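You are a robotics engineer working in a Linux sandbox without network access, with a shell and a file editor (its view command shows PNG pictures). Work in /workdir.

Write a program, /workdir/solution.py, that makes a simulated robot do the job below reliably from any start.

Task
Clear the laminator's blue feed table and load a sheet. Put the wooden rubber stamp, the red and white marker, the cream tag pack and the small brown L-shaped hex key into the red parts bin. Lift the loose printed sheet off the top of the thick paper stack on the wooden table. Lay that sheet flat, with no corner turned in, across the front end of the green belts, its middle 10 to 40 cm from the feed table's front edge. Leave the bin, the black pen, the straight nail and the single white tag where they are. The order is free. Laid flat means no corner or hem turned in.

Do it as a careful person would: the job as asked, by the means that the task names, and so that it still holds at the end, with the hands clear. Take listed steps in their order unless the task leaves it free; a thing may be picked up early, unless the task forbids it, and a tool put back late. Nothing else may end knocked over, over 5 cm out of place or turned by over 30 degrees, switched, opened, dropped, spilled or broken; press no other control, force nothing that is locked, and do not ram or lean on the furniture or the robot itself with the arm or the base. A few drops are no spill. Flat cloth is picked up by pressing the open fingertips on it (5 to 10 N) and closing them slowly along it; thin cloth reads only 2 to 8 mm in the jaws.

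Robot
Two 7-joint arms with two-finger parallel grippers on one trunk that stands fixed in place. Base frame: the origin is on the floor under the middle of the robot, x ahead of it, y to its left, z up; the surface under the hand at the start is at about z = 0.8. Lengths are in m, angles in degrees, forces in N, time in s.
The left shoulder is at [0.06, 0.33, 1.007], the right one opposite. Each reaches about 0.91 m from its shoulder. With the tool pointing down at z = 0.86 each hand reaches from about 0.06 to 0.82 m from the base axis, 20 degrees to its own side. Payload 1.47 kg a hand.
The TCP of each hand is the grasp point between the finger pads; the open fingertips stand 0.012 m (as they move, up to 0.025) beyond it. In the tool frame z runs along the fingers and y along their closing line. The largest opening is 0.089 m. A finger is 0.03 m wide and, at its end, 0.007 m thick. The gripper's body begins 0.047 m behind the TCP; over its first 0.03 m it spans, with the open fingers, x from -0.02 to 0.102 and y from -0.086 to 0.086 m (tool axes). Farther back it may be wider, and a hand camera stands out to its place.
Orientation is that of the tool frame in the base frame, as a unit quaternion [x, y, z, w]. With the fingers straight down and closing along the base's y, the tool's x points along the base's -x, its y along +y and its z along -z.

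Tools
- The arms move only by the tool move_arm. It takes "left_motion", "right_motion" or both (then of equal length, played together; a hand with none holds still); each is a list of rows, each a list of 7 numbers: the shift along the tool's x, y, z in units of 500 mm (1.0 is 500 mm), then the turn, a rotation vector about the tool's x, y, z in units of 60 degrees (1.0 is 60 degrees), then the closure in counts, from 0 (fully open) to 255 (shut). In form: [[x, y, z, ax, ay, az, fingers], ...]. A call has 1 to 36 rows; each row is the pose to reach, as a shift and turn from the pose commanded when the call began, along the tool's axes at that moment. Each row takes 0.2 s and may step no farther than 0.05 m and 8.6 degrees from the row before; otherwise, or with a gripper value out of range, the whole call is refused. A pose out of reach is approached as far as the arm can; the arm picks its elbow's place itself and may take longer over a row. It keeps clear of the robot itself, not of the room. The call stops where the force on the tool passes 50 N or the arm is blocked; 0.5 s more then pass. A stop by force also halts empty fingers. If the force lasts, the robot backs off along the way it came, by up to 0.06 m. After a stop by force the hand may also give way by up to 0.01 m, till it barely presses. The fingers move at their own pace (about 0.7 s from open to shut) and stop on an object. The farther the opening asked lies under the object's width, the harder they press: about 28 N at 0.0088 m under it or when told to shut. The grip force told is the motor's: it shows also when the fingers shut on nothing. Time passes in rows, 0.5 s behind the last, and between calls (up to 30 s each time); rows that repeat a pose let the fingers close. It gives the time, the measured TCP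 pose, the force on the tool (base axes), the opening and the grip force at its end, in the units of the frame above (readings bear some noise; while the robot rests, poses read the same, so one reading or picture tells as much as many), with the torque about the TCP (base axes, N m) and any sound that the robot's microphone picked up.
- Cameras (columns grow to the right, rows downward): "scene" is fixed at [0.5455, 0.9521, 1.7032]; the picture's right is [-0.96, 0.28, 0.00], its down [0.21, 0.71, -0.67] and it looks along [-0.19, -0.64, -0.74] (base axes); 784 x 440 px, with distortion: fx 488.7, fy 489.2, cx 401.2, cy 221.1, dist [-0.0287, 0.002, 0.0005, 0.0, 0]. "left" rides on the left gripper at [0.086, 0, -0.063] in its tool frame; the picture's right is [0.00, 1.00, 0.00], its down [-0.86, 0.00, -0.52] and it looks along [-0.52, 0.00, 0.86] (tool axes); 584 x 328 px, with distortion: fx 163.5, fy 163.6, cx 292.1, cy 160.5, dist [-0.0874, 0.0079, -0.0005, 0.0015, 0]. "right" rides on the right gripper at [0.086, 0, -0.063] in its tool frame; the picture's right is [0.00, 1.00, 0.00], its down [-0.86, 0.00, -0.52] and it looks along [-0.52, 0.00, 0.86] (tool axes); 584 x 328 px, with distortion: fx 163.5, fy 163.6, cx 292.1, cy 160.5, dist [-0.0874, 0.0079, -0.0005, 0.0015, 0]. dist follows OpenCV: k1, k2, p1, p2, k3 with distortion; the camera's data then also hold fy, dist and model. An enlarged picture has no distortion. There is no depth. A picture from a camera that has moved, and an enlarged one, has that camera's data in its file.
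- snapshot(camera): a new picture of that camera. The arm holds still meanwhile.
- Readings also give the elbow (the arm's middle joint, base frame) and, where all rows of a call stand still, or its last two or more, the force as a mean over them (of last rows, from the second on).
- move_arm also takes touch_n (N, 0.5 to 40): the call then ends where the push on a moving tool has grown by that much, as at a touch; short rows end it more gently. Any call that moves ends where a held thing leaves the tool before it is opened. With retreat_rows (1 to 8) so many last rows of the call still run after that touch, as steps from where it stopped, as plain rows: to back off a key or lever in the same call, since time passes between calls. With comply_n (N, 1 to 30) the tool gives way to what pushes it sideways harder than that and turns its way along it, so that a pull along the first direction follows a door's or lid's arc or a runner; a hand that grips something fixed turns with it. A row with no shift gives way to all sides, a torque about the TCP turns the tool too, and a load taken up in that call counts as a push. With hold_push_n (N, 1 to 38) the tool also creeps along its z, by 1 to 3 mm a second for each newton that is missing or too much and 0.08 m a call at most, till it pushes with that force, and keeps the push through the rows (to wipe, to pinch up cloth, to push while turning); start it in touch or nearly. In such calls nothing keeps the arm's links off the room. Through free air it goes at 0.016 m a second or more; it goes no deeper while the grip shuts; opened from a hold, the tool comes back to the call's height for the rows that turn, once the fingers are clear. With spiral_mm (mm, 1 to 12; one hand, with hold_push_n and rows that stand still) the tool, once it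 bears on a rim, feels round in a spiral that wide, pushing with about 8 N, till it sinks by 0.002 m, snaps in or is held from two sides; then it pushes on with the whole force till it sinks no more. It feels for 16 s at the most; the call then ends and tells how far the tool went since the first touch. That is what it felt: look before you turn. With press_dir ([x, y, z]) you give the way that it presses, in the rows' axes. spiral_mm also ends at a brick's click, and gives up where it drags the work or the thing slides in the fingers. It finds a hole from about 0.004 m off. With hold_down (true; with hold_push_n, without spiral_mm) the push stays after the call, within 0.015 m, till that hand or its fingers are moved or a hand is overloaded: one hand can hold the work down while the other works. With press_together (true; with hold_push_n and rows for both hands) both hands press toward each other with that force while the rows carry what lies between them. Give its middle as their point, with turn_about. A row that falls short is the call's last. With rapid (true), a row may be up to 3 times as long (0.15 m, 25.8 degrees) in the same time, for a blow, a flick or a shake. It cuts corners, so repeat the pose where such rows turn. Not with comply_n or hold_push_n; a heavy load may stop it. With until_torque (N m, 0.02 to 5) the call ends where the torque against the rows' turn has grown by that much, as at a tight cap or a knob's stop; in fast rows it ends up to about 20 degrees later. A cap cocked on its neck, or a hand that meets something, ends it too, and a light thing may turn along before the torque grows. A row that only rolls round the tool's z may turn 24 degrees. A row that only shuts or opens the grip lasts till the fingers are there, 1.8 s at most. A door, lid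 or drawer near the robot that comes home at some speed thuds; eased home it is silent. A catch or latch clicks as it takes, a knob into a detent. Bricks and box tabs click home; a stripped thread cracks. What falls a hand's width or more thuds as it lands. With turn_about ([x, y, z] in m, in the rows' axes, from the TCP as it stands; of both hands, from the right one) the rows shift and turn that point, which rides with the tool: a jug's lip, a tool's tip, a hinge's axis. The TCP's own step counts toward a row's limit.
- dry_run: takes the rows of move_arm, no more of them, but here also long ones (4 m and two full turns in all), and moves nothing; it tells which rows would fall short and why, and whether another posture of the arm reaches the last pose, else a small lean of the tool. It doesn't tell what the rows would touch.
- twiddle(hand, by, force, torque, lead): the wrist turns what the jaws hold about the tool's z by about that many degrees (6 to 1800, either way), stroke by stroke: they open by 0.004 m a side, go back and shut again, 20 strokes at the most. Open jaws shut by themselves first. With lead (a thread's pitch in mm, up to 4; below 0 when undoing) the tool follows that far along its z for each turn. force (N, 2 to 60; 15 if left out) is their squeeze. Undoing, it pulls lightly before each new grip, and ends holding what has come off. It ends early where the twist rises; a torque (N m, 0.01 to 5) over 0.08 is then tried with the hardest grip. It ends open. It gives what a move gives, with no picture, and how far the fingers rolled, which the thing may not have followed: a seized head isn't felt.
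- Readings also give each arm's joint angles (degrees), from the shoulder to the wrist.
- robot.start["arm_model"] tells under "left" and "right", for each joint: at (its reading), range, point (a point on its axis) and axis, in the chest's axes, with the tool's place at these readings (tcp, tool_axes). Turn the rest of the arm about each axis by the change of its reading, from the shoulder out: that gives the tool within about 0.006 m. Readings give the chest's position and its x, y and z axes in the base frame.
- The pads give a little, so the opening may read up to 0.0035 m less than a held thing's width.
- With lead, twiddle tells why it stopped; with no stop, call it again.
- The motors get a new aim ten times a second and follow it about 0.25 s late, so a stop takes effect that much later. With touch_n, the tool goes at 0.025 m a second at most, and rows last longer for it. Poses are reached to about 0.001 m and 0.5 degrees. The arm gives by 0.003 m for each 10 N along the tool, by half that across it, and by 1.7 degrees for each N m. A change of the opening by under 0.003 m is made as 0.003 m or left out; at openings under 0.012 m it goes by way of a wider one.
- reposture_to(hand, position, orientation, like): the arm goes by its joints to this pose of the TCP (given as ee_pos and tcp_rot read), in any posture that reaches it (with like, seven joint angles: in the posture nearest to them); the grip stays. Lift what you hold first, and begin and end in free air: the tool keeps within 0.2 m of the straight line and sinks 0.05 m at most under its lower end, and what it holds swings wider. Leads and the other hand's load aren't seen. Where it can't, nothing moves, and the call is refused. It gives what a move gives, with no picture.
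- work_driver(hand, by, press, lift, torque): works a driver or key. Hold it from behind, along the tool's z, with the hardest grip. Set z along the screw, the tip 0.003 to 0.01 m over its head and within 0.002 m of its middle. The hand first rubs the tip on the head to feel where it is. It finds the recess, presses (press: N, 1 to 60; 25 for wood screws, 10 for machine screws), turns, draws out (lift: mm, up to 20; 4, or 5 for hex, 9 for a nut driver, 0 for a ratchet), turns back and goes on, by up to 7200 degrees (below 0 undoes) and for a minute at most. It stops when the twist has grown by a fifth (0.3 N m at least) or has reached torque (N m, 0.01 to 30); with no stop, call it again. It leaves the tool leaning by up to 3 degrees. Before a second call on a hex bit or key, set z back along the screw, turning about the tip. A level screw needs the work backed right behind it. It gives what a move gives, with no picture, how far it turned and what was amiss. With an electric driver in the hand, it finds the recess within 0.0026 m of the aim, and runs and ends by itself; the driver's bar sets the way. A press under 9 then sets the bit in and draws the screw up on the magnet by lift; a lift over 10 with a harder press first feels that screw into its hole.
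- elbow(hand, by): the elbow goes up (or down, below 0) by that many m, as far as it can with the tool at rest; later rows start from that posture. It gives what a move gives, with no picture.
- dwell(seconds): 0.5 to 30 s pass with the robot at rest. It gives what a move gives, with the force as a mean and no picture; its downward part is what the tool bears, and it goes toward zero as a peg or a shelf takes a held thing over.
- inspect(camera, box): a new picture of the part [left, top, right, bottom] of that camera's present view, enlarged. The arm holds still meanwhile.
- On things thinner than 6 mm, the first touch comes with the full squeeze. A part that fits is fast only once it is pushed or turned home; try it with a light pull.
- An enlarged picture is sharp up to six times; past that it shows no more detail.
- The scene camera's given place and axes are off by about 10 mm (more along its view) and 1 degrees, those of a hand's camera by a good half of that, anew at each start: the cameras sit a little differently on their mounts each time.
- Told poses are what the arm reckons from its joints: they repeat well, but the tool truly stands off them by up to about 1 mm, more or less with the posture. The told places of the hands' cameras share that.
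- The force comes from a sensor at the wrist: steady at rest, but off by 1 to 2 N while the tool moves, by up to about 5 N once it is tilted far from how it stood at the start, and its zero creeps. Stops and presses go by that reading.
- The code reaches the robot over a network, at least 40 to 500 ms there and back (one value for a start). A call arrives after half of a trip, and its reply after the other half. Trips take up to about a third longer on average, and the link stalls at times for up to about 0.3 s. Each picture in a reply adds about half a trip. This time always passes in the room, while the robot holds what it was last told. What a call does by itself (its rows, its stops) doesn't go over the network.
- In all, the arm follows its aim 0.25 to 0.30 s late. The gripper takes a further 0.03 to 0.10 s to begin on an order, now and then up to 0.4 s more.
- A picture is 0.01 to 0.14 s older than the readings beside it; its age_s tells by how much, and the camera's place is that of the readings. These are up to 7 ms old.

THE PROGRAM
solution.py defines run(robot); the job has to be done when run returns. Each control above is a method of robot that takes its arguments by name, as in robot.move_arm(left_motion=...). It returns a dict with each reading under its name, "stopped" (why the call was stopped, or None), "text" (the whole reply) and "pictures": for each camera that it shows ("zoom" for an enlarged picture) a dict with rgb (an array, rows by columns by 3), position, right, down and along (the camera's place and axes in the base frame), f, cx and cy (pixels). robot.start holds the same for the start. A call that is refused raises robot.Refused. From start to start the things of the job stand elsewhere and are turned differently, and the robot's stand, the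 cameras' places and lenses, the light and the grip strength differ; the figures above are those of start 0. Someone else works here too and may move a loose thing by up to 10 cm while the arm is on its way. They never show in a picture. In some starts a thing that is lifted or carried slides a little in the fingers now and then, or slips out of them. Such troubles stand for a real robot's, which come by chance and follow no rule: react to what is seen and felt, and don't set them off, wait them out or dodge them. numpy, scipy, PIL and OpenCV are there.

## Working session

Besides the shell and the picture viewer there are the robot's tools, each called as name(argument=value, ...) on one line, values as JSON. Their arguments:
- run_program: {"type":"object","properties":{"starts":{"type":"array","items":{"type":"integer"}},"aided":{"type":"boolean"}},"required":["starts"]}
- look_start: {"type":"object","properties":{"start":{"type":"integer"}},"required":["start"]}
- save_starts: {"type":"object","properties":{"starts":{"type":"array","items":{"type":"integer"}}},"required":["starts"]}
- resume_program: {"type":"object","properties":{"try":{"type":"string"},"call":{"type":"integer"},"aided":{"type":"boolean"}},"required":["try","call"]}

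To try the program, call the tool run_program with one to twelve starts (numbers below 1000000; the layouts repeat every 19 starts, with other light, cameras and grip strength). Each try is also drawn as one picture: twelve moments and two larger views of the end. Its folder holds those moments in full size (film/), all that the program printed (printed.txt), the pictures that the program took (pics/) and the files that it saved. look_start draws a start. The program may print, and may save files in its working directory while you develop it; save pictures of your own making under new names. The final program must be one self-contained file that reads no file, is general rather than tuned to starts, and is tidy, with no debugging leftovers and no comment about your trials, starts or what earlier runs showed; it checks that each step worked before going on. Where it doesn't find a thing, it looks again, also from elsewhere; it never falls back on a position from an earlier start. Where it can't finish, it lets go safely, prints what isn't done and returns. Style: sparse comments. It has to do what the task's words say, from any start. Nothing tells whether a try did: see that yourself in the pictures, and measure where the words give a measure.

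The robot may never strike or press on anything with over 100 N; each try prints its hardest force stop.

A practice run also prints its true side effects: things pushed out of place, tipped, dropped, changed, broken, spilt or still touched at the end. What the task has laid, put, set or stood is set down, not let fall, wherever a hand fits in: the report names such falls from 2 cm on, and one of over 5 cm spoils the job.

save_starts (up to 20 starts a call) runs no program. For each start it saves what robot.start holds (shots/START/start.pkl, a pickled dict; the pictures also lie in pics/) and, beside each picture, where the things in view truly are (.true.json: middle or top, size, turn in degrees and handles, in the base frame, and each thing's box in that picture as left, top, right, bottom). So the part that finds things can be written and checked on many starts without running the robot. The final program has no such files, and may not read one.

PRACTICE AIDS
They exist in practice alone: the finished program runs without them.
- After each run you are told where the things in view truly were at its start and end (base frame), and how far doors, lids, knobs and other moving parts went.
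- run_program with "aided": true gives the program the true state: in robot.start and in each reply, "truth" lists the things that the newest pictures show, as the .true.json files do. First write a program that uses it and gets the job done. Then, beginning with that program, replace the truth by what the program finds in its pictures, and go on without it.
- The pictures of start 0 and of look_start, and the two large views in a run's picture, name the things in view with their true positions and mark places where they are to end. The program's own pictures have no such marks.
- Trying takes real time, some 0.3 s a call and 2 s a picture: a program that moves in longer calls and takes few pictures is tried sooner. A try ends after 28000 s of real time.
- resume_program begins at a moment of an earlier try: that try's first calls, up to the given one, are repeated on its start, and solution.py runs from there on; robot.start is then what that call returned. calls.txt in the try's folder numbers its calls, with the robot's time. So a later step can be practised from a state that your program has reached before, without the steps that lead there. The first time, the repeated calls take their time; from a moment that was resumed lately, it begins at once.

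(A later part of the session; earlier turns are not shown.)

View /workdir/m_scene_0.png

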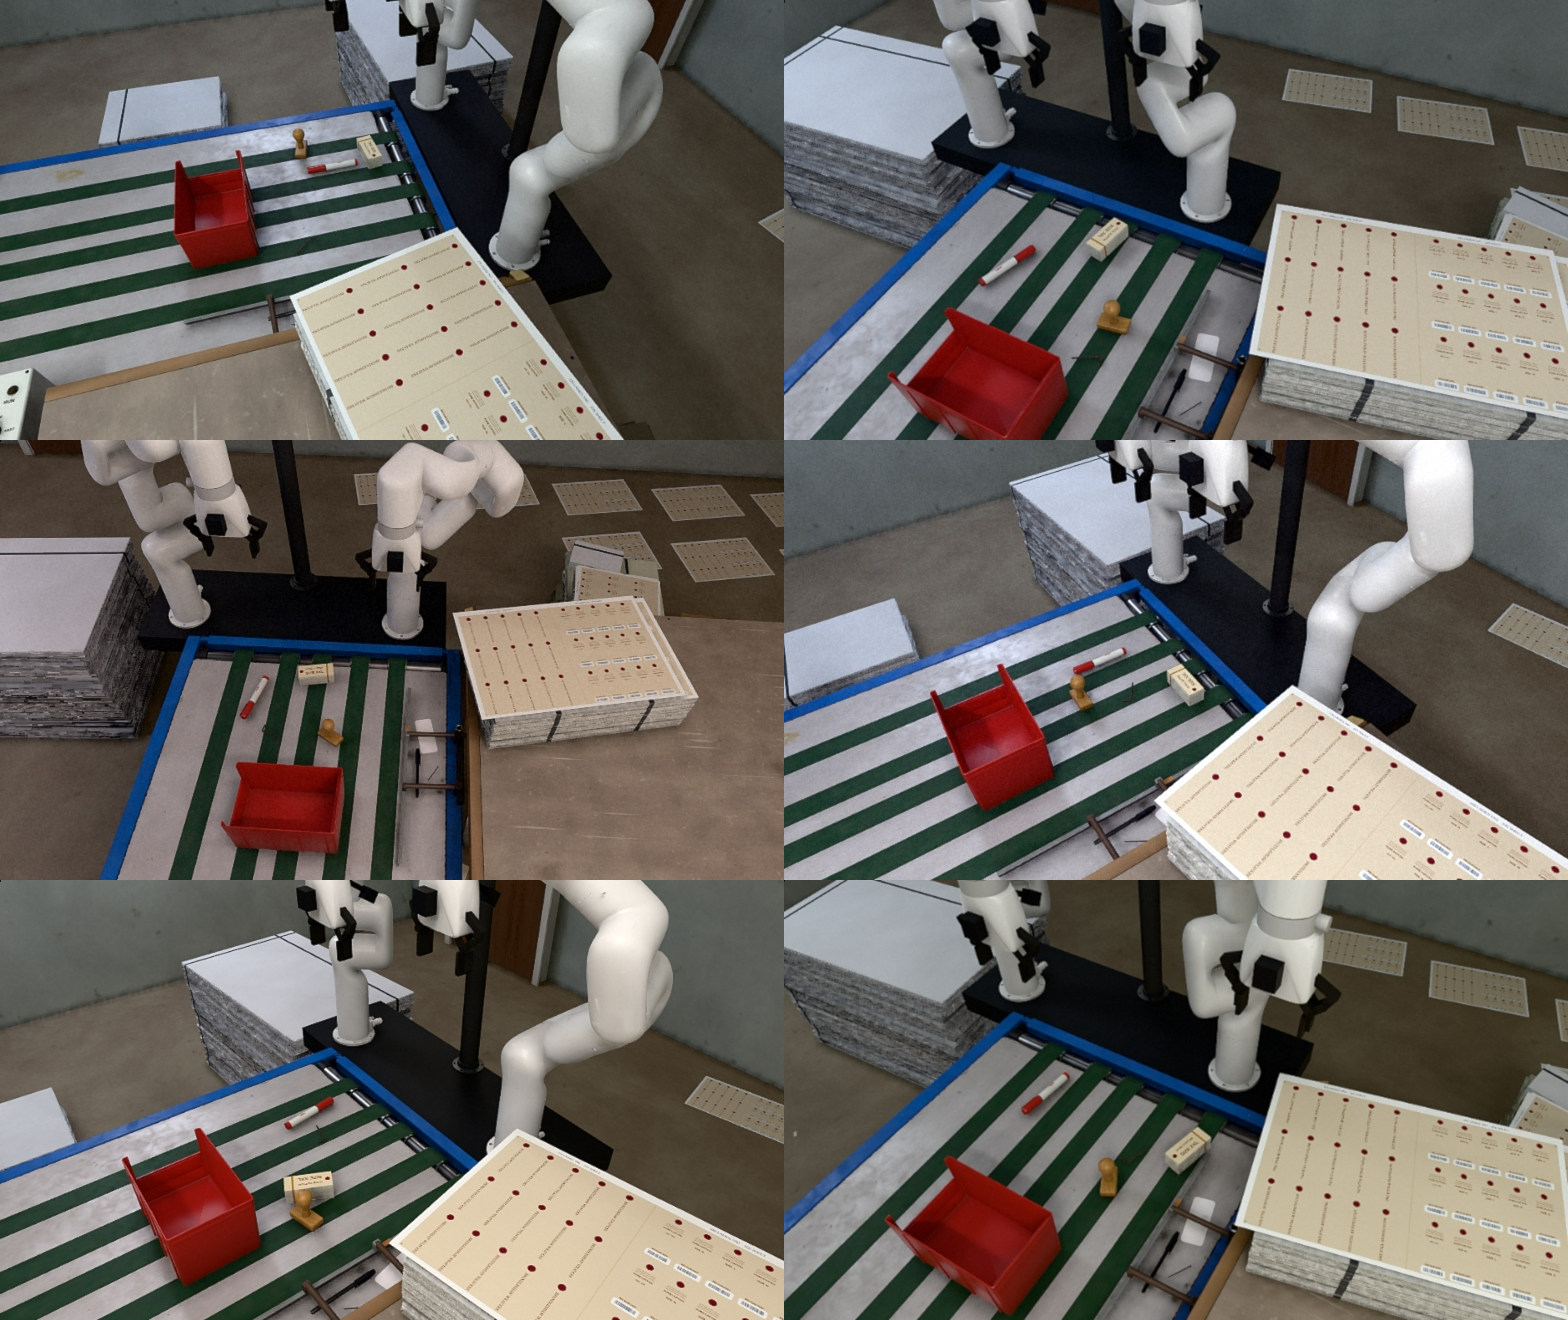

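View /workdir/m_scene_6.png

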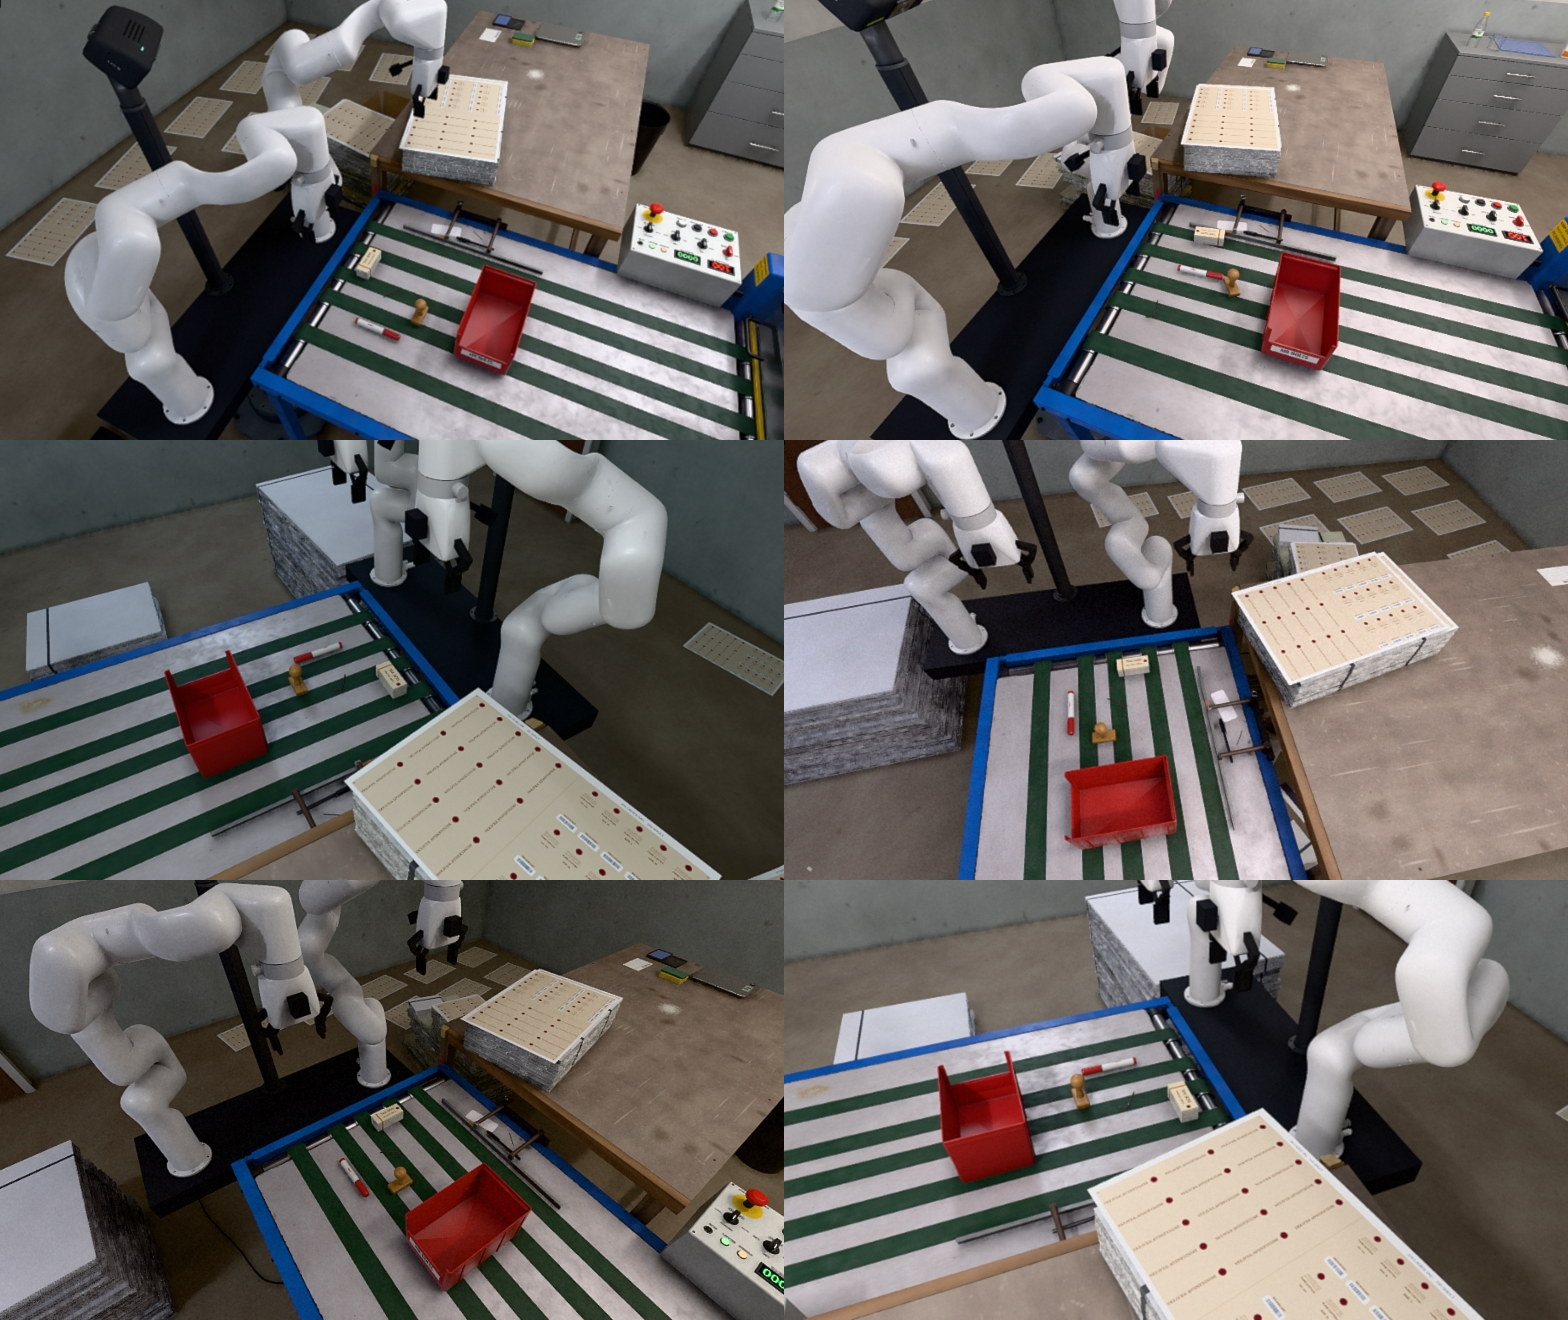

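View /workdir/m_scene_12.png

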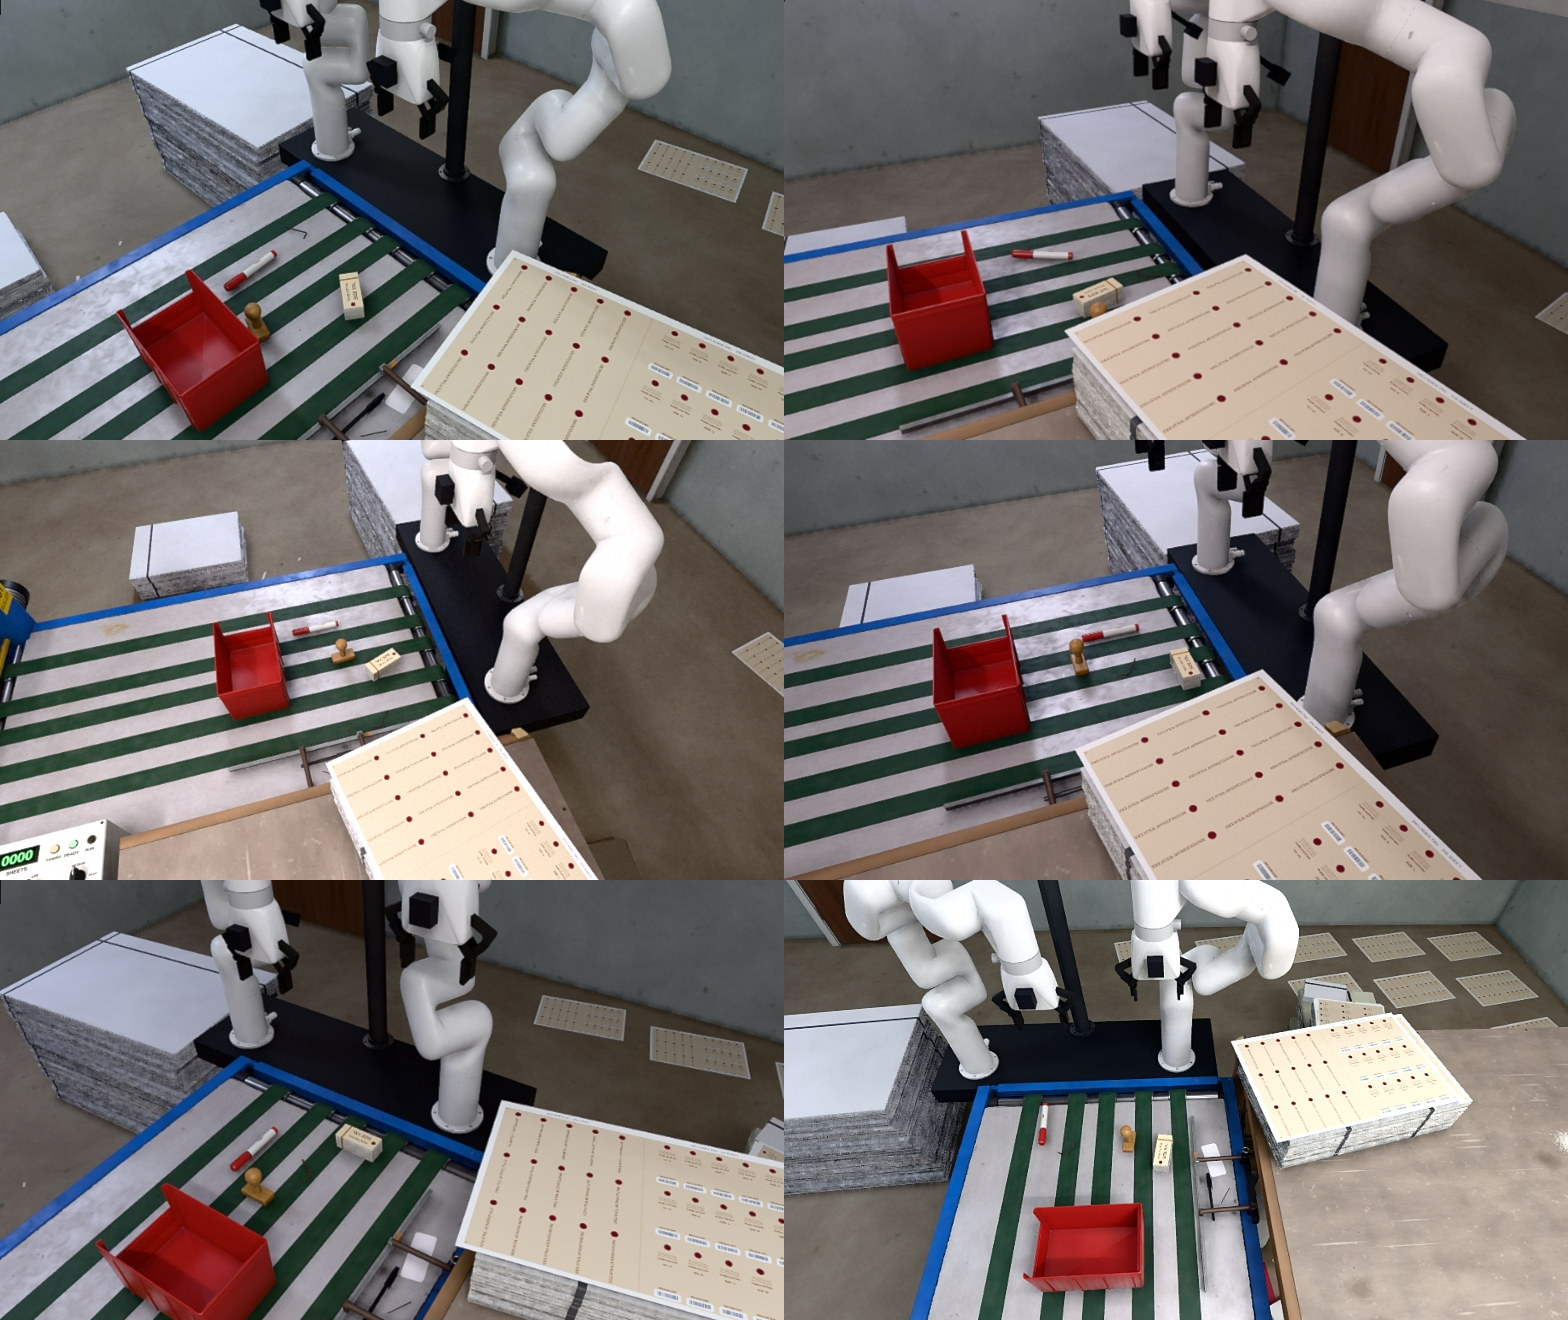

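View /workdir/m_left_12.png

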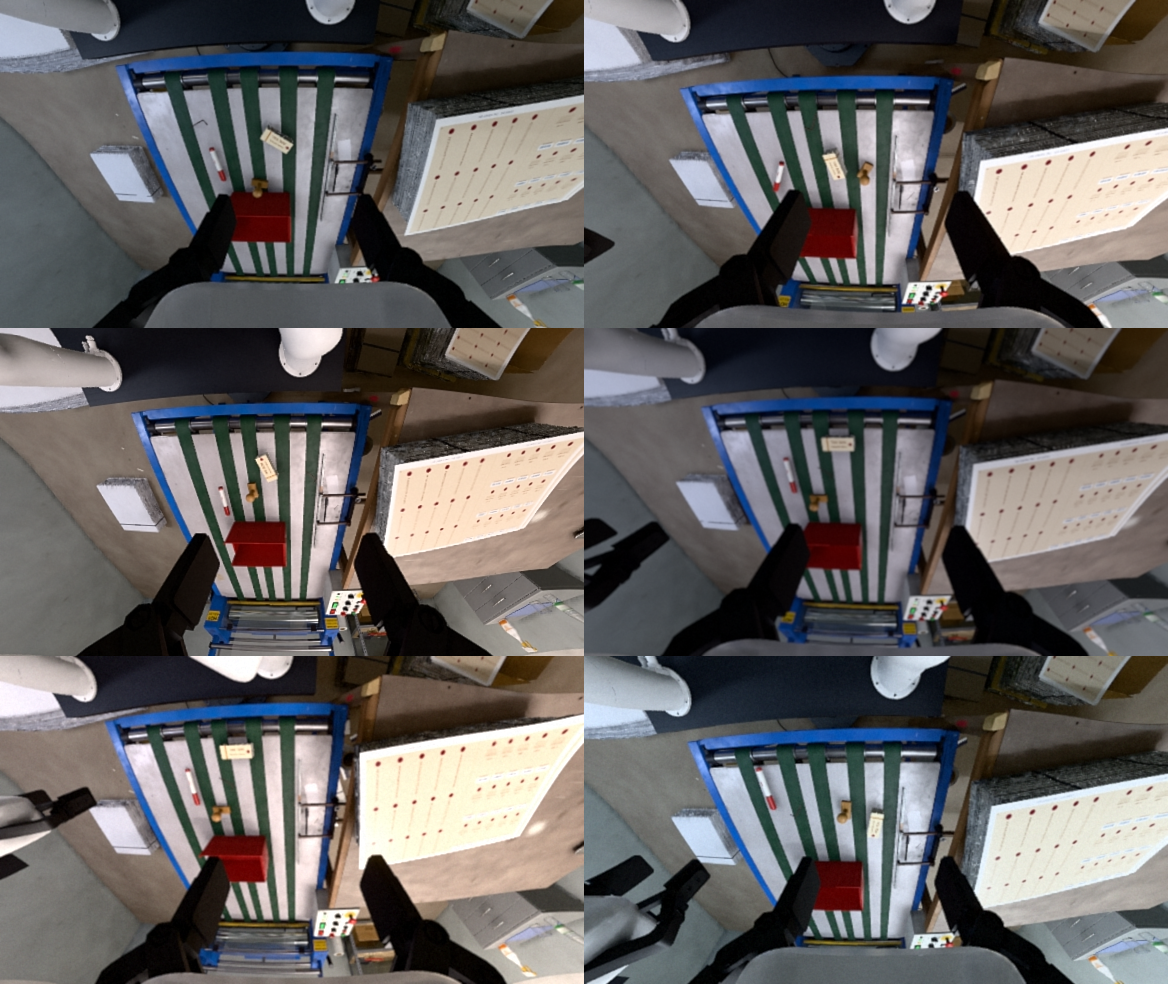

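```bash
cd /workdir; mkdir -p dev; cat > dev/kin.py <<'E'
import numpy as np, pickle
from scipy.spatial.transform import Rotation as Rot
from scipy.optimize import least_squares
S=pickle.load(open('/workdir/shots/0/start.pkl','rb'))
CH=np.array(S['chest position'])
def fk(hand,q,full=False):
    m=S['arm_model'][hand]; R=np.eye(3); t=np.zeros(3); pts=[]
    for a,p,q0,qq in zip(m['axis'],m['point'],m['at'],q):
        a=np.array(a);a=a/np.linalg.norm(a);p=np.array(p)
        pts.append(R@p+t+CH)
        Ri=Rot.from_rotvec(a*np.radians(qq-q0)).as_matrix()
        t=R@(p-Ri@p)+t; R=R@Ri
    P=R@np.array(m['tcp'])+t+CH; A=R@np.array(m['tool_axes']).T
    return (P,A,pts) if full else (P,A)
def ik(hand,p,R,q0,w=1e-4):
    m=S['arm_model'][hand]; lo,hi=np.array(m['range']).T
    def f(q):
        P,A=fk(hand,q)
        return np.r_[P-p,0.3*Rot.from_matrix(A@R.T).as_rotvec(),w*np.radians(q-q0)]
    r=least_squares(f,np.clip(q0,lo+2.1,hi-2.1),bounds=(lo+2,hi-2),x_scale=50)
    return r.x,np.linalg.norm(r.fun[:6])
def frame(z,x):
    z=np.array(z,float);z/=np.linalg.norm(z);x=np.array(x,float);x-=z*(x@z);x/=np.linalg.norm(x)
    return np.c_[x,np.cross(z,x),z]
E
python3 - <<'E'
import sys; sys.path.insert(0,'/workdir/dev')
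from kin import *
np.set_printoptions(precision=3,suppress=True,linewidth=200)
for i in range(19):
    s=pickle.load(open(f'/workdir/shots/{i}/start.pkl','rb'))
    out=[]
    for h in ['left','right']:
        R=Rot.from_quat(s[h+'_tcp_rot']).as_matrix();c=s['pictures'][h]
        out+= [R.T@(c['position']-s[h+'_ee_pos']),R.T@c['along'],c['f'],c['cx'],c['cy']]
    print(i,*out,s['left_joint angles'],s['right_joint angles'])
E
```

```text
0 [ 0.086  0.    -0.064] [-0.516 -0.001  0.856] 163.5 292.1 160.5 [ 0.087  0.001 -0.063] [-0.517 -0.001  0.856] 163.5 292.1 160.5 [77.2, -32.3, -27.6, 84.7, -17.3, 123.3, -136.3] [33.0, -6.9, 5.0, 86.7, 0.7, 100.0, -141.7]
1 [ 0.086 -0.    -0.065] [-0.517  0.001  0.856] 163.5 292.1 160.5 [ 0.087  0.001 -0.064] [-0.518  0.001  0.856] 163.5 292.1 160.5 [-68.3, -43.1, 26.1, 98.1, 20.4, 120.3, 141.9] [52.1, 2.0, 4.3, 77.0, -0.2, 100.9, -123.6]
2 [ 0.087 -0.    -0.064] [-0.517  0.002  0.856] 163.5 292.1 160.5 [ 0.085  0.001 -0.063] [-0.517  0.002  0.856] 163.5 292.1 160.5 [66.8, -47.5, -31.2, 110.4, -24.1, 110.9, -144.6] [43.3, -6.1, 5.2, 77.1, 0.6, 109.0, -131.3]
3 [ 0.087  0.    -0.064] [-0.518  0.     0.856] 163.5 292.1 160.5 [ 0.086 -0.001 -0.064] [-0.517 -0.001  0.856] 163.5 292.1 160.5 [63.1, -34.1, -21.7, 94.5, -13.5, 117.0, -141.4] [44.8, -5.4, 5.5, 80.3, 0.5, 104.9, -129.6]
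4 [ 0.086  0.    -0.064] [-0.517  0.001  0.856] 163.5 292.1 160.5 [ 0.086  0.    -0.064] [-0.517  0.001  0.856] 163.5 292.1 160.5 [85.6, -48.4, -24.0, 96.2, -22.7, 127.2, -125.4] [48.5, -3.5, 4.2, 82.1, 0.2, 101.3, -127.3]
5 [ 0.086  0.    -0.064] [-0.517  0.     0.856] 163.5 292.1 160.5 [ 0.087 -0.    -0.063] [-0.517  0.001  0.856] 163.5 292.1 160.5 [-50.1, -19.0, 14.5, 91.7, 4.9, 106.7, 145.1] [41.9, 3.3, 4.7, 81.4, -0.3, 95.3, -133.5]
6 [ 0.086 -0.    -0.064] [-0.516 -0.     0.856] 163.5 292.1 160.5 [ 0.086  0.    -0.063] [-0.517 -0.     0.856] 163.5 292.1 160.5 [-77.9, -19.0, 35.2, 86.2, 11.5, 109.1, 139.7] [49.4, -2.3, 3.6, 79.4, 0.2, 102.8, -126.8]
7 [ 0.086  0.    -0.065] [-0.518 -0.002  0.855] 163.5 292.1 160.5 [ 0.087  0.001 -0.063] [-0.519 -0.001  0.855] 163.5 292.1 160.5 [96.7, -52.9, -24.0, 95.3, -25.9, 132.0, -116.4] [49.5, -4.2, 4.4, 90.0, 0.3, 94.2, -126.0]
8 [ 0.086  0.    -0.064] [-0.516 -0.001  0.856] 163.5 292.1 160.5 [ 0.087 -0.001 -0.064] [-0.516  0.     0.857] 163.5 292.1 160.5 [70.6, -43.8, -30.2, 96.2, -24.0, 121.0, -145.2] [42.7, -4.1, 6.8, 74.4, 0.5, 109.5, -130.4]
9 [ 0.086 -0.    -0.064] [-0.516  0.001  0.857] 163.5 292.1 160.5 [ 0.087  0.001 -0.063] [-0.517  0.001  0.856] 163.5 292.1 160.5 [-65.3, -34.1, 25.7, 105.3, 14.6, 105.6, 140.4] [46.3, -5.9, 4.3, 82.1, 0.2, 103.8, -129.4]
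10 [ 0.086  0.    -0.064] [-0.516 -0.002  0.857] 163.5 292.1 160.5 [ 0.086 -0.001 -0.064] [-0.517 -0.002  0.856] 163.5 292.1 160.5 [-62.0, -36.2, 22.3, 94.9, 14.7, 118.2, 143.5] [46.9, -4.3, 5.3, 83.4, 0.4, 100.8, -127.7]
11 [ 0.086 -0.    -0.064] [-0.518  0.     0.856] 163.5 292.1 160.5 [ 0.087  0.001 -0.064] [-0.518  0.     0.855] 163.5 292.1 160.5 [72.6, -50.5, -23.6, 111.1, -20.0, 115.5, -131.8] [46.7, -4.3, 5.4, 82.8, 0.3, 101.5, -127.9]
12 [ 0.086 -0.    -0.064] [-0.517  0.001  0.856] 163.5 292.1 160.5 [ 0.086  0.001 -0.063] [-0.517  0.001  0.856] 163.5 292.1 160.5 [41.7, -32.6, -11.6, 104.4, -6.5, 107.6, -150.1] [41.4, -9.2, 4.9, 79.5, 0.8, 109.7, -133.5]
13 [ 0.087  0.    -0.064] [-0.518 -0.     0.856] 163.5 292.1 160.5 [ 0.085 -0.    -0.063] [-0.517  0.     0.856] 163.5 292.1 160.5 [72.3, -46.0, -25.3, 111.0, -19.2, 111.1, -133.0] [43.6, -7.6, 5.8, 84.8, 0.8, 102.8, -130.5]
14 [ 0.086  0.    -0.064] [-0.516  0.001  0.856] 163.5 292.1 160.5 [ 0.087 -0.    -0.064] [-0.517  0.002  0.856] 163.5 292.1 160.5 [69.4, -41.8, -20.1, 89.9, -17.1, 128.9, -136.9] [79.8, -63.6, -37.1, 109.6, -39.4, 121.6, -142.1]
15 [ 0.086 -0.    -0.064] [-0.517  0.001  0.856] 163.5 292.1 160.5 [ 0.087  0.    -0.064] [-0.517  0.     0.856] 163.5 292.1 160.5 [78.2, -46.6, -23.1, 97.5, -20.2, 125.0, -130.1] [40.8, -9.9, 7.0, 87.1, 1.2, 102.7, -132.0]
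16 [ 0.086  0.    -0.064] [-0.519  0.002  0.855] 163.5 292.1 160.5 [ 0.086 -0.001 -0.064] [-0.518  0.002  0.855] 163.5 292.1 160.5 [-62.7, -28.1, 26.2, 82.8, 14.3, 122.0, 148.3] [49.6, -4.1, 4.4, 89.9, 0.2, 94.1, -126.0]
17 [ 0.086  0.    -0.064] [-0.519 -0.     0.855] 163.5 292.1 160.5 [ 0.086 -0.001 -0.064] [-0.519  0.001  0.855] 163.5 292.1 160.5 [89.7, -57.6, -26.5, 110.9, -26.0, 121.1, -119.3] [46.7, -5.5, 6.2, 91.4, 0.6, 94.0, -127.0]
18 [ 0.086  0.    -0.064] [-0.517 -0.001  0.856] 163.5 292.1 160.5 [ 0.087  0.    -0.064] [-0.516 -0.001  0.857] 163.5 292.1 160.5 [69.6, -42.8, -30.2, 95.9, -23.4, 120.5, -146.1] [47.0, -4.8, 5.2, 85.2, 0.4, 99.5, -127.7]
```

```bash
cd /workdir; cat > dev/lib0.py <<'E'
import numpy as np, cv2, pickle
from scipy.spatial.transform import Rotation as Rot
np.set_printoptions(precision=4,suppress=True,linewidth=200)
def frame(z,x):
    z=np.array(z,float);z/=np.linalg.norm(z);x=np.array(x,float);x-=z*(x@z);x/=np.linalg.norm(x)
    return np.c_[x,np.cross(z,x),z]
def down(yaw):
    a=np.radians(yaw); return frame([0,0,-1],[np.cos(a),np.sin(a),0])
class B:
    def __init__(s,robot):
        s.r=robot; s.last=robot.start; s.grip={'left':0,'right':0}; s.n=0
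        s.cmd={h:s.pose(h) for h in ('left','right')}
    def pose(s,h):
        return np.array(s.last[h+'_ee_pos']),Rot.from_quat(s.last[h+'_tcp_rot']).as_matrix()
    def rep(s,h,tag=''):
        l=s.last
        print(tag,'t',l['time_s'],l[h+'_ee_pos'],'err',(s.pose(h)[0]-s.cmd[h][0])*1000,'F',l[h+'_wrist_force'],'o',l[h+'_opening'],'g',l[h+'_finger_force'],'q',l[h+'_joint angles'],l['stopped'])
    def go(s,h,p=None,R=None,grip=None,step=0.045,turn=8,hold=0,**kw):
        p0,R0=s.cmd[h]
        p=p0 if p is None else np.array(p,float); R=R0 if R is None else R
        if grip is not None: s.grip[h]=grip
        rv=Rot.from_matrix(R0.T@R).as_rotvec()
        n=max(1,int(np.ceil(max(np.linalg.norm(p-p0)/step,np.degrees(np.linalg.norm(rv))/turn))))
        P=[(p0+(p-p0)*k/n,R0@Rot.from_rotvec(rv*k/n).as_matrix()) for k in range(1,n+1)]
        P+=[P[-1]]*hold
        s.play(h,P,**kw)
    def play(s,h,P,**kw):
        for i in range(0,len(P),36):
            p0,R0=s.cmd[h]
            rows=[[*map(float,R0.T@(p-p0)/0.5),*map(float,np.degrees(Rot.from_matrix(R0.T@R).as_rotvec())/60),s.grip[h]] for p,R in P[i:i+36]]
            s.last=s.r.move_arm(**{h+'_motion':rows},**kw)
            s.cmd[h]=P[i:i+36][-1]
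            s.rep(h,'go')
            if s.last['stopped'] or np.linalg.norm(s.pose(h)[0]-s.cmd[h][0])>0.006:
                print(s.last['text'].split('time_s')[0][:400]); s.cmd[h]=s.pose(h); break
    def jump(s,h,p,R,like=None):
        kw={} if like is None else {'like':list(map(float,like))}
        s.last=s.r.reposture_to(hand=h,position=list(map(float,p)),orientation=list(map(float,Rot.from_matrix(R).as_quat())),**kw)
        s.cmd[h]=(np.array(p,float),R); s.rep(h,'jump')
    def save(s,name,pic):
        pickle.dump((pic,{k:v for k,v in s.last.items() if k!='pictures'}),open(name+'.pkl','wb'))
        cv2.imwrite(name+'.png',pic['rgb'][:,:,::-1])
    def snap(s,cam,name):
        r=s.r.snapshot(camera=cam); s.save(name,r['pictures'][cam]); return r['pictures'][cam]
    def zoom(s,cam,box,name):
        r=s.r.inspect(camera=cam,box=box); s.save(name,r['pictures']['zoom']); return r['pictures']['zoom']
E
python3 - <<'E'
import sys; sys.path.insert(0,'/workdir/dev')
from kin import *
np.set_printoptions(precision=1,suppress=True,linewidth=200)
rng=np.random.default_rng(0)
# sheet grasp: tool along +y(11.5deg), camera up or down
u=np.array([-0.2,0.98,0])
for cam in (1,-1):
  for tilt in (0,20):
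    z=u*np.cos(np.radians(tilt))-np.array([0,0,1])*np.sin(np.radians(tilt))
    # closing line vertical => tool x horizontal
    R=frame(z,[cam,0,0])
    sol=[]
    for k in range(12):
        q,e=ik('left',np.array([0.44,0.505,1.048]),R,np.array([rng.uniform(-90,90),rng.uniform(-60,30),rng.uniform(-60,60),90,rng.uniform(-150,150),rng.uniform(0,120),rng.uniform(-150,150)]))
        if e<1e-3: print(cam,tilt,q,fk('left',q,True)[2][3]*100)
E
```

```text
1 0 [ 39.5   8.3 -29.2 127.8 -71.3 102.7  46.4] [ 14.4  29.4 129. ]
1 0 [-58.1 107.1  93.3 128.7 115.5 163.8 -54.1] [25.3 54.1 92.4]
1 0 [ 22.    7.5 -11.  127.6 -72.6 104.9  47. ] [ 14.6  30.6 129.1]
1 0 [ 16.8   7.4  -5.5 127.6 -72.9 105.5  47.1] [ 14.7  30.9 129.1]
1 0 [ -4.5   7.7  16.7 127.5 -74.3 108.   47.8] [ 15.   32.2 129.1]
1 0 [ 56.8  10.5 -47.6 128.  -69.5  99.6  45.4] [ 14.1  27.7 128.9]
1 0 [-16.1   8.4  28.8 127.4 -75.2 109.5  48.1] [ 15.2  33.  129. ]
1 0 [119.9 -88.  -86.7 134.6 170.8 176.  -13. ] [ 25.1  55.8 102.1]
1 0 [-92.9 -45.1  92.  131.2 -47.1  70.8  30.8] [ 12.3  12.4 121.3]
1 0 [-122.2  -72.3  100.6  101.2  157.2  -62.6 -164.9] [ 25.4  11.9 108.7]
1 0 [-13.    8.2  25.6 127.4 -74.9 109.1  48. ] [ 15.1  32.8 129. ]
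1 20 [ -1.5  -2.5   8.9 126.2 -62.6  93.5  33.9] [  9.9  32.3 130.2]
1 20 [ 28.6  -2.6 -20.6 126.1 -63.4  94.6  34.4] [ 10.   32.9 130.2]
1 20 [-122.8  -63.1   93.    97.2  173.   -63.3  172.5] [ 24.6  13.8 113.7]
1 20 [ 67.2  -4.6 -58.  125.8 -65.   97.1  35.4] [ 10.3  34.3 130.1]
1 20 [-98.1 -91.5  74.8 131.2  23.   60.1 -32.2] [ 15.1   4.7 101.3]
1 20 [ 43.7  -3.  -35.4 126.  -63.8  95.2  34.6] [ 10.1  33.3 130.2]
1 20 [-46.9  -4.2  53.1 126.4 -60.9  91.   32.8] [  9.7  30.9 130.2]
1 20 [  1.3  -2.5   6.1 126.2 -62.7  93.6  33.9] [  9.9  32.4 130.2]
1 20 [-94.2 -76.6  76.9 132.    5.9  56.4 -18.6] [ 13.1   5.2 108.7]
1 20 [ 62.2  -4.  -53.3 125.9 -64.7  96.5  35.2] [ 10.2  34.  130.2]
1 20 [ 38.4  -2.8 -30.2 126.  -63.6  95.   34.5] [ 10.1  33.2 130.2]
1 20 [ 131.4 -114.   -68.2  126.1  116.9  166.9  -62. ] [27.9 50.5 90.6]
-1 0 [ 39.2  43.2 -40.3 106.5 121.2 -82.5  45.5] [ 25.9  21.1 119.3]
-1 0 [ -97.4 -113.6   80.8  133.6   26.8   57.9  153.2] [14.6  6.7 89.8]
-1 0 [-94.3 -92.3  84.2 134.8   2.   52.7 172.7] [ 13.4   4.2 100.1]
-1 0 [-58.6 102.8  92.  129.7 122.3 167.3 130.3] [25.4 54.7 94.4]
-1 0 [ 123.1  -24.4 -104.   126.7  -84.5  126.5 -129. ] [ 17.5  41.3 126.9]
-1 0 [ 24.3  37.1 -20.9 108.  112.5 -91.8  51.5] [ 26.4  25.8 121.1]
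-1 0 [ -95.9 -105.    82.6  134.3   17.3   54.8  160.7] [14.1  5.2 93.8]
-1 0 [  54.9   10.2  -45.6  128.   -69.7  100.  -134.4] [ 14.1  28.  128.9]
-1 0 [-94.2 -92.1  84.2 134.8   1.6  52.7 173. ] [ 13.4   4.2 100.2]
-1 0 [-121.4  -81.2   91.6  100.3  169.8  -60.3    3.6] [ 25.6  11.  105.1]
-1 20 [  12.1   -2.4   -4.4  126.1  -63.    94.  -145.9] [ 10.   32.6 130.2]
-1 20 [ -87.3  -47.5   78.5  130.8  -27.1   61.7 -172.3] [ 10.1  11.9 121.3]
-1 20 [-92.6 -70.   77.4 132.1  -1.9  56.2 167.7] [ 12.3   6.1 111.8]
-1 20 [-99.3 -95.4  73.9 130.8  27.2  61.7 144.5] [15.7  4.9 99.4]
-1 20 [-94.8 -79.2  76.6 132.    9.1  56.7 158.9] [ 13.5   5.  107.4]
-1 20 [ 53.7  47.8 -68.9  98.8 151.5 -67.5  11.7] [ 23.5  17.4 119. ]
-1 20 [  49.7   -3.2  -41.2  126.   -64.    95.6 -145.2] [ 10.1  33.5 130.2]
-1 20 [   5.3   -2.4    2.2  126.2  -62.8   93.7 -146. ] [  9.9  32.4 130.2]
-1 20 [ -11.6   -2.6   18.9  126.2  -62.4   93.1 -146.3] [  9.9  32.1 130.2]
-1 20 [  83.1   87.1 -104.4  131.5   18.2   58.6  151.6] [ 14.5   4.6 103.5]
-1 20 [   5.1   -2.4    2.5  126.2  -62.8   93.7 -146. ] [  9.9  32.4 130.2]
-1 20 [ 131.3 -114.   -68.2  126.1  116.9  166.9  118. ] [27.9 50.5 90.6]
```

```bash
cd /workdir; cat > dev/e1.py <<'E'
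def corners(r):
    for t in r.get('truth',[]) or []:
        if t['name']=='printed sheet': print('   sheet',t['centre'],t['own_corners'],t.get('lies_open'),t.get('top_z'))
def run(robot):
    b=B(robot)
    print(robot.start.keys())
    b.go('right',[0.32,-0.25,1.2])
    print(b.last['text']); print(b.last.keys(), b.last['pictures'].keys())
    u=np.array([-0.199,0.98,0]); e=np.array([0.4405,0.4875,1.048])
    R=frame(u,[1,0,0])
    b.jump('left',e-0.12*u+[0,0,0.12],R,like=[10,0,0,120,-70,100,45])
    b.go('left',e-0.06*u,grip=130)
    b.snap('left','a_left'); b.snap('scene','a_scene'); corners(b.last)
    b.zoom('scene',[330,100,530,260],'a_zoom')
    b.go('left',e,step=0.02)
    b.snap('left','b_left')
    b.go('left',grip=255,hold=5)
    b.snap('left','c_left'); corners(b.last)
    b.zoom('scene',[330,100,530,260],'c_zoom')
    for i,(d,z) in enumerate([(0,0.05),(0.15,0.05),(0.3,0.05),(0.4,0.05),(0.48,0.05)]):
        b.go('left',e-d*u*[0,1,0]+[0,0,z],step=0.02); corners(b.last)
        b.snap('scene',f'd{i}_scene')
E
cat dev/lib0.py dev/e1.py > solution.py
```

```text
(no output)
```

run_program(starts=[17], aided=true)

```text
start 17: the program ran to its end; ended at 20 s after 21 calls; force stops 0; side effects: stack sheet is still touched; picture: runs/002_start17/film.png
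truly, at the start (base frame, m): rubber stamp middle [0.425, 0.182, 0.84], turned -6.0 degrees; parts bin middle [0.73, 0.11, 0.864], turned 0.0 degrees; hex key middle [0.432, 0.016, 0.803], turned 179.0 degrees; outsize tag pack middle [0.47, 0.277, 0.819], turned 170.0 degrees; marker pen middle [0.354, -0.059, 0.809], turned 4.0 degrees; printed sheet middle [0.395, 0.711, 1.048], its own corners [[0.2, 0.905, 1.048], [0.291, 0.457, 1.048], [0.59, 0.518, 1.048], [0.499, 0.966, 1.048]], 100% lying open; feed belts top [0.44, 0.115, 0.802], turned -90.0 degrees; front belt roller middle [0.254, 0.116, 0.774], turned to 0.0 degrees (shut 0.0, open 360.0)
truly, at the end (base frame, m): rubber stamp middle [0.425, 0.182, 0.84], turned -6.0 degrees; parts bin middle [0.73, 0.11, 0.864], turned 0.0 degrees; hex key middle [0.432, 0.016, 0.803], turned 179.0 degrees; outsize tag pack middle [0.47, 0.277, 0.819], turned 170.0 degrees; marker pen middle [0.354, -0.059, 0.809], turned 4.0 degrees; printed sheet middle [0.413, 0.234, 0.976], its own corners [[0.251, 0.358, 0.794], [0.309, 0.001, 1.073], [0.588, 0.084, 1.107], [0.534, 0.452, 0.862]], 77% lying open; feed belts top [0.44, 0.115, 0.802], turned -90.0 degrees; front belt roller middle [0.254, 0.116, 0.774], turned to 0.0 degrees (shut 0.0, open 360.0)
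truly, parts that move: front belt roller turns from 0 (shut) to 360 (open) degrees: 0 at the start, 0 to 0 on the way, 0 at the end; guide clamp screw turns from 0 (shut) to 180 (open) degrees: 0 at the start, 0 to 0 on the way, 0 at the end; side guide slides from 0 (shut) to 30 (open) mm: 0 at the start, 0 to 0 on the way, 0 at the end
 'left_elbow', 'right_ee_pos', 'right_tcp_rot', 'right_wrist_force', 'right_moment', 'right_opening', 'right_finger_force', 'right_joint angles', 'right_elbow', "right joints allow a turn about the tool's z of", 'chest position', 'chest axes', 'truth', 'pictures']) dict_keys([])
jump t 5.7 [0.464, 0.3701, 1.1681] err [-0.38  0.2   0.1 ] F [-0.4, -0.1, 0.8] o 0.0888 g 0.0 q [36.0, 10.4, -8.1, 105.3, -69.0, 124.8, 31.5] None
go t 6.8 [0.4522, 0.429, 1.0484] err [-0.24  0.3   0.4 ] F [-0.3, -0.2, 0.3] o 0.0431 g 0.0 q [30.9, 13.3, -10.4, 119.9, -65.1, 111.8, 47.1] None
   sheet [0.395, 0.711, 1.048] [[0.2, 0.905, 1.048], [0.291, 0.457, 1.048], [0.59, 0.518, 1.048], [0.499, 0.966, 1.048]] 1.0 1.048
go t 8.6 [0.4406, 0.4878, 1.0483] err [0.1 0.3 0.3] F [-0.3, -0.1, 0.1] o 0.0431 g 0.1 q [26.8, 8.3, -13.5, 126.5, -70.5, 106.3, 47.0] None
go t 10.8 [0.4406, 0.4875, 1.0482] err [0.1 0.  0.2] F [-0.4, 0.0, 0.1] o 0.0017 g 25.7 q [26.9, 8.3, -13.5, 126.6, -70.5, 106.3, 47.0] None
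   sheet [0.395, 0.711, 1.044] [[0.2, 0.905, 1.043], [0.291, 0.457, 1.043], [0.59, 0.518, 1.043], [0.499, 0.966, 1.043]] 1.0 1.049
go t 12.2 [0.4403, 0.4871, 1.0981] err [-0.2 -0.4  0.1] F [-0.3, 0.0, -0.2] o 0.0017 g 24.8 q [27.2, 3.0, -13.1, 124.8, -72.9, 109.6, 40.6] None
   sheet [0.395, 0.706, 1.062] [[0.199, 0.898, 1.043], [0.291, 0.456, 1.104], [0.59, 0.517, 1.097], [0.498, 0.959, 1.043]] 1.0 1.105
go t 14.5 [0.4399, 0.3403, 1.0979] err [-0.6 -0.2 -0.1] F [-0.1, 0.2, -0.4] o 0.0017 g 25.0 q [36.5, 13.8, -4.1, 110.6, -60.6, 124.7, 43.2] None
   sheet [0.395, 0.559, 1.061] [[0.2, 0.751, 1.043], [0.291, 0.309, 1.102], [0.589, 0.37, 1.098], [0.498, 0.812, 1.043]] 1.0 1.104
go t 16.8 [0.4402, 0.1931, 1.0979] err [-0.3 -0.4 -0.1] F [0.1, -0.1, 0.1] o 0.0017 g 24.9 q [46.0, 31.8, 0.2, 84.0, -55.3, 139.6, 42.2] None
   sheet [0.395, 0.412, 1.061] [[0.199, 0.603, 1.042], [0.291, 0.162, 1.103], [0.589, 0.223, 1.097], [0.498, 0.665, 1.043]] 1.0 1.104
go t 18.5 [0.441, 0.0953, 1.0983] err [ 0.5 -0.2  0.3] F [-0.1, -0.3, 0.0] o 0.0017 g 25.5 q [53.7, 51.2, -1.3, 53.5, -61.0, 150.7, 31.2] None
   sheet [0.395, 0.313, 1.058] [[0.199, 0.502, 1.043], [0.292, 0.064, 1.105], [0.59, 0.125, 1.099], [0.497, 0.565, 1.047]] 1.0 1.106
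go t 19.7 [0.4396, 0.0526, 1.0976] err [-0.9 35.5 -0.4] F [-0.4, -0.2, -0.7] o 0.0017 g 25.0 q [58.3, 74.3, -14.1, 17.9, -72.8, 155.4, 4.1] None

   sheet [0.41, 0.232, 0.974] [[0.244, 0.354, 0.794], [0.311, 0.0, 1.073], [0.589, 0.084, 1.104], [0.531, 0.443, 0.848]] 0.77 1.111
```

```bash
cd /workdir; ls runs/002_start17 runs/002_start17/*/; head -c 2500 runs/002_start17/printed.txt; cat > dev/mont.py <<'E'
import sys
from PIL import Image
out=sys.argv[1]; cols=int(sys.argv[2]); w=int(sys.argv[3]); fs=sys.argv[4:]
ims=[Image.open(f).convert('RGB') for f in fs]
ims=[i.resize((w,int(i.height*w/i.width)),Image.LANCZOS) for i in ims]
h=max(i.height for i in ims)
M=Image.new('RGB',(w*cols,h*((len(ims)+cols-1)//cols)))
for k,i in enumerate(ims): M.paste(i,((k%cols)*w,(k//cols)*h))
M.save(out)
E
cd runs/002_start17; python3 ../../dev/mont.py /workdir/m.png 2 700 a_left.png c_left.png a_zoom.png c_zoom.png d3_scene.png d4_scene.png
```

```text
runs/002_start17:
a_left.pkl
a_left.png
a_scene.pkl
a_scene.png
a_zoom.pkl
a_zoom.png
b_left.pkl
b_left.png
c_left.pkl
c_left.png
c_zoom.pkl
c_zoom.png
calls.txt
d0_scene.pkl
d0_scene.png
d1_scene.pkl
d1_scene.png
d2_scene.pkl
d2_scene.png
d3_scene.pkl
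d3_scene.png
d4_scene.pkl
d4_scene.png
film
film.png
pics
printed.txt
solution.py

runs/002_start17/film/:
00_0s.png
01_6s.png
02_7s.png
03_7s.png
04_12s.png
05_12s.png
06_15s.png
07_17s.png
08_19s.png
09_19s.png
10_20s.png
11_20s.png

runs/002_start17/pics/:
000_left.json
000_left.png
000_right.json
000_right.png
000_scene.json
000_scene.png
005_left.json
005_left.png
006_scene.json
006_scene.png
007_zoom.json
007_zoom.png
009_left.json
009_left.png
011_left.json
011_left.png
012_zoom.json
012_zoom.png
015_scene.json
015_scene.png
017_scene.json
017_scene.png
019_scene.json
019_scene.png
021_scene.json
021_scene.png
023_scene.json
023_scene.png
dict_keys(['stopped', 'text', 'time_s', 'left_ee_pos', 'left_tcp_rot', 'left_wrist_force', 'left_moment', 'left_opening', 'left_finger_force', 'left_joint angles', 'left_elbow', 'right_ee_pos', 'right_tcp_rot', 'right_wrist_force', 'right_moment', 'right_opening', 'right_finger_force', 'right_joint angles', 'right_elbow', 'chest position', 'chest axes', 'truth', 'pictures', 'arm_model'])
go t 2.0 [0.3199, -0.2503, 1.1991] err [-0.1 -0.3 -0.9] F [0.4, 0.7, -0.2] o 0.0888 g 0.1 q [38.3, -34.1, -12.0, 107.5, -6.8, 105.7, -153.6] None
time_s: 2.0
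left_ee_pos: [0.2753, 0.2785, 1.193]
left_tcp_rot: [0.0, 1.0, 0.0, 0.0]
left_wrist_force: [-0.1, 0.0, -0.2]
left_moment: [0.0, -0.02, -0.01]
left_opening: 0.0888
left_finger_force: 0.1
left_joint angles: [89.7, -57.6, -26.5, 110.9, -26.0, 121.1, -119.3]
left_elbow: [0.082, 0.5519, 1.203]
right_ee_pos: [0.3199, -0.2503, 1.1991]
right_tcp_rot: [-0.001, 1.0, 0.002, 0.0]
right_wrist_force: [0.4, 0.7, -0.2]
right_moment: [-0.08, 0.05, -0.01]
right_opening: 0.0888
right_finger_force: 0.1
right_joint angles: [38.3, -34.1, -12.0, 107.5, -6.8, 105.7, -153.6]
right_elbow: [-0.029, -0.4139, 1.279]
right joints allow a turn about the tool's z of: [360.0, -100.0]
chest position: [0.0, 0.0001, 1.007]
chest axes: [[1.0, 0.0, -0.0001], [0.0, 1.0, -0.0001], [0.0001, 0.0001, 1.0]]
dict_keys(['stopped', 'text', 'time_s', 'left_ee_pos', 'left_tcp_rot', 'left_wrist_force', 'left_moment', 'left_opening', 'left_finger_force', 'left_joint angles', 'left_elbow', 'right_ee_pos', 'right_tcp_rot', 'right_wrist_force', 'right_moment', 'right_opening', 'right_finger_force', 'right_joint angles', 'right_elbow', "right joints allow a turn about the tool's z of", 'chest position', 'chest axes', 'truth', 'pictures']) dict_keys([])
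jump t 5.7 [0.464, 0.3701, 1.1681] err [-0.38  0.2   0.1 ] F [-0.4, -0.1, 0.8] o 0.0888 g 0.0 q [36.0, 10.4, -8.1, 105.3, -69.0, 124.8, 31.5] None
go t 6.8 [0.4522, 0.429, 1.0484] err [-0.24  0.3   0.4 ] F [-0.3, -0.2, 0.3] o 0.0431 g 0.0 q [30.9, 13.3, -10.4, 119.9, -65.1, 111.8, 47.1] None
   sheet [0.395, 0.711, 1.048] [[0.2, 0.905, 1.048], [0.291, 0.457, 1.048], [0.59, 0.518, 1.048], [0.499, 0.966, 1.048]] 1.0 1.048
go t 8.6 [0.4406, 0.4878, 1.0483] err [0.1 0.3 0.3] F [-0.3, -0.1, 0.1] o 0.0431 g 0.1 q [26.8, 8.3, -13.5, 126.5, -70.5, 106.3, 47.0] None
go t 10.8 [0.4406, 0.4875, 1.0482] err [0.1 0.  0.2] F [-0.4, 0.0, 0.1] o 0.0017 g 25.7 q [26.9, 8.3, -13.5, 126.6, -70.5, 106.3, 47.0] None
   sheet [0.395, 0.711, 1.044
```

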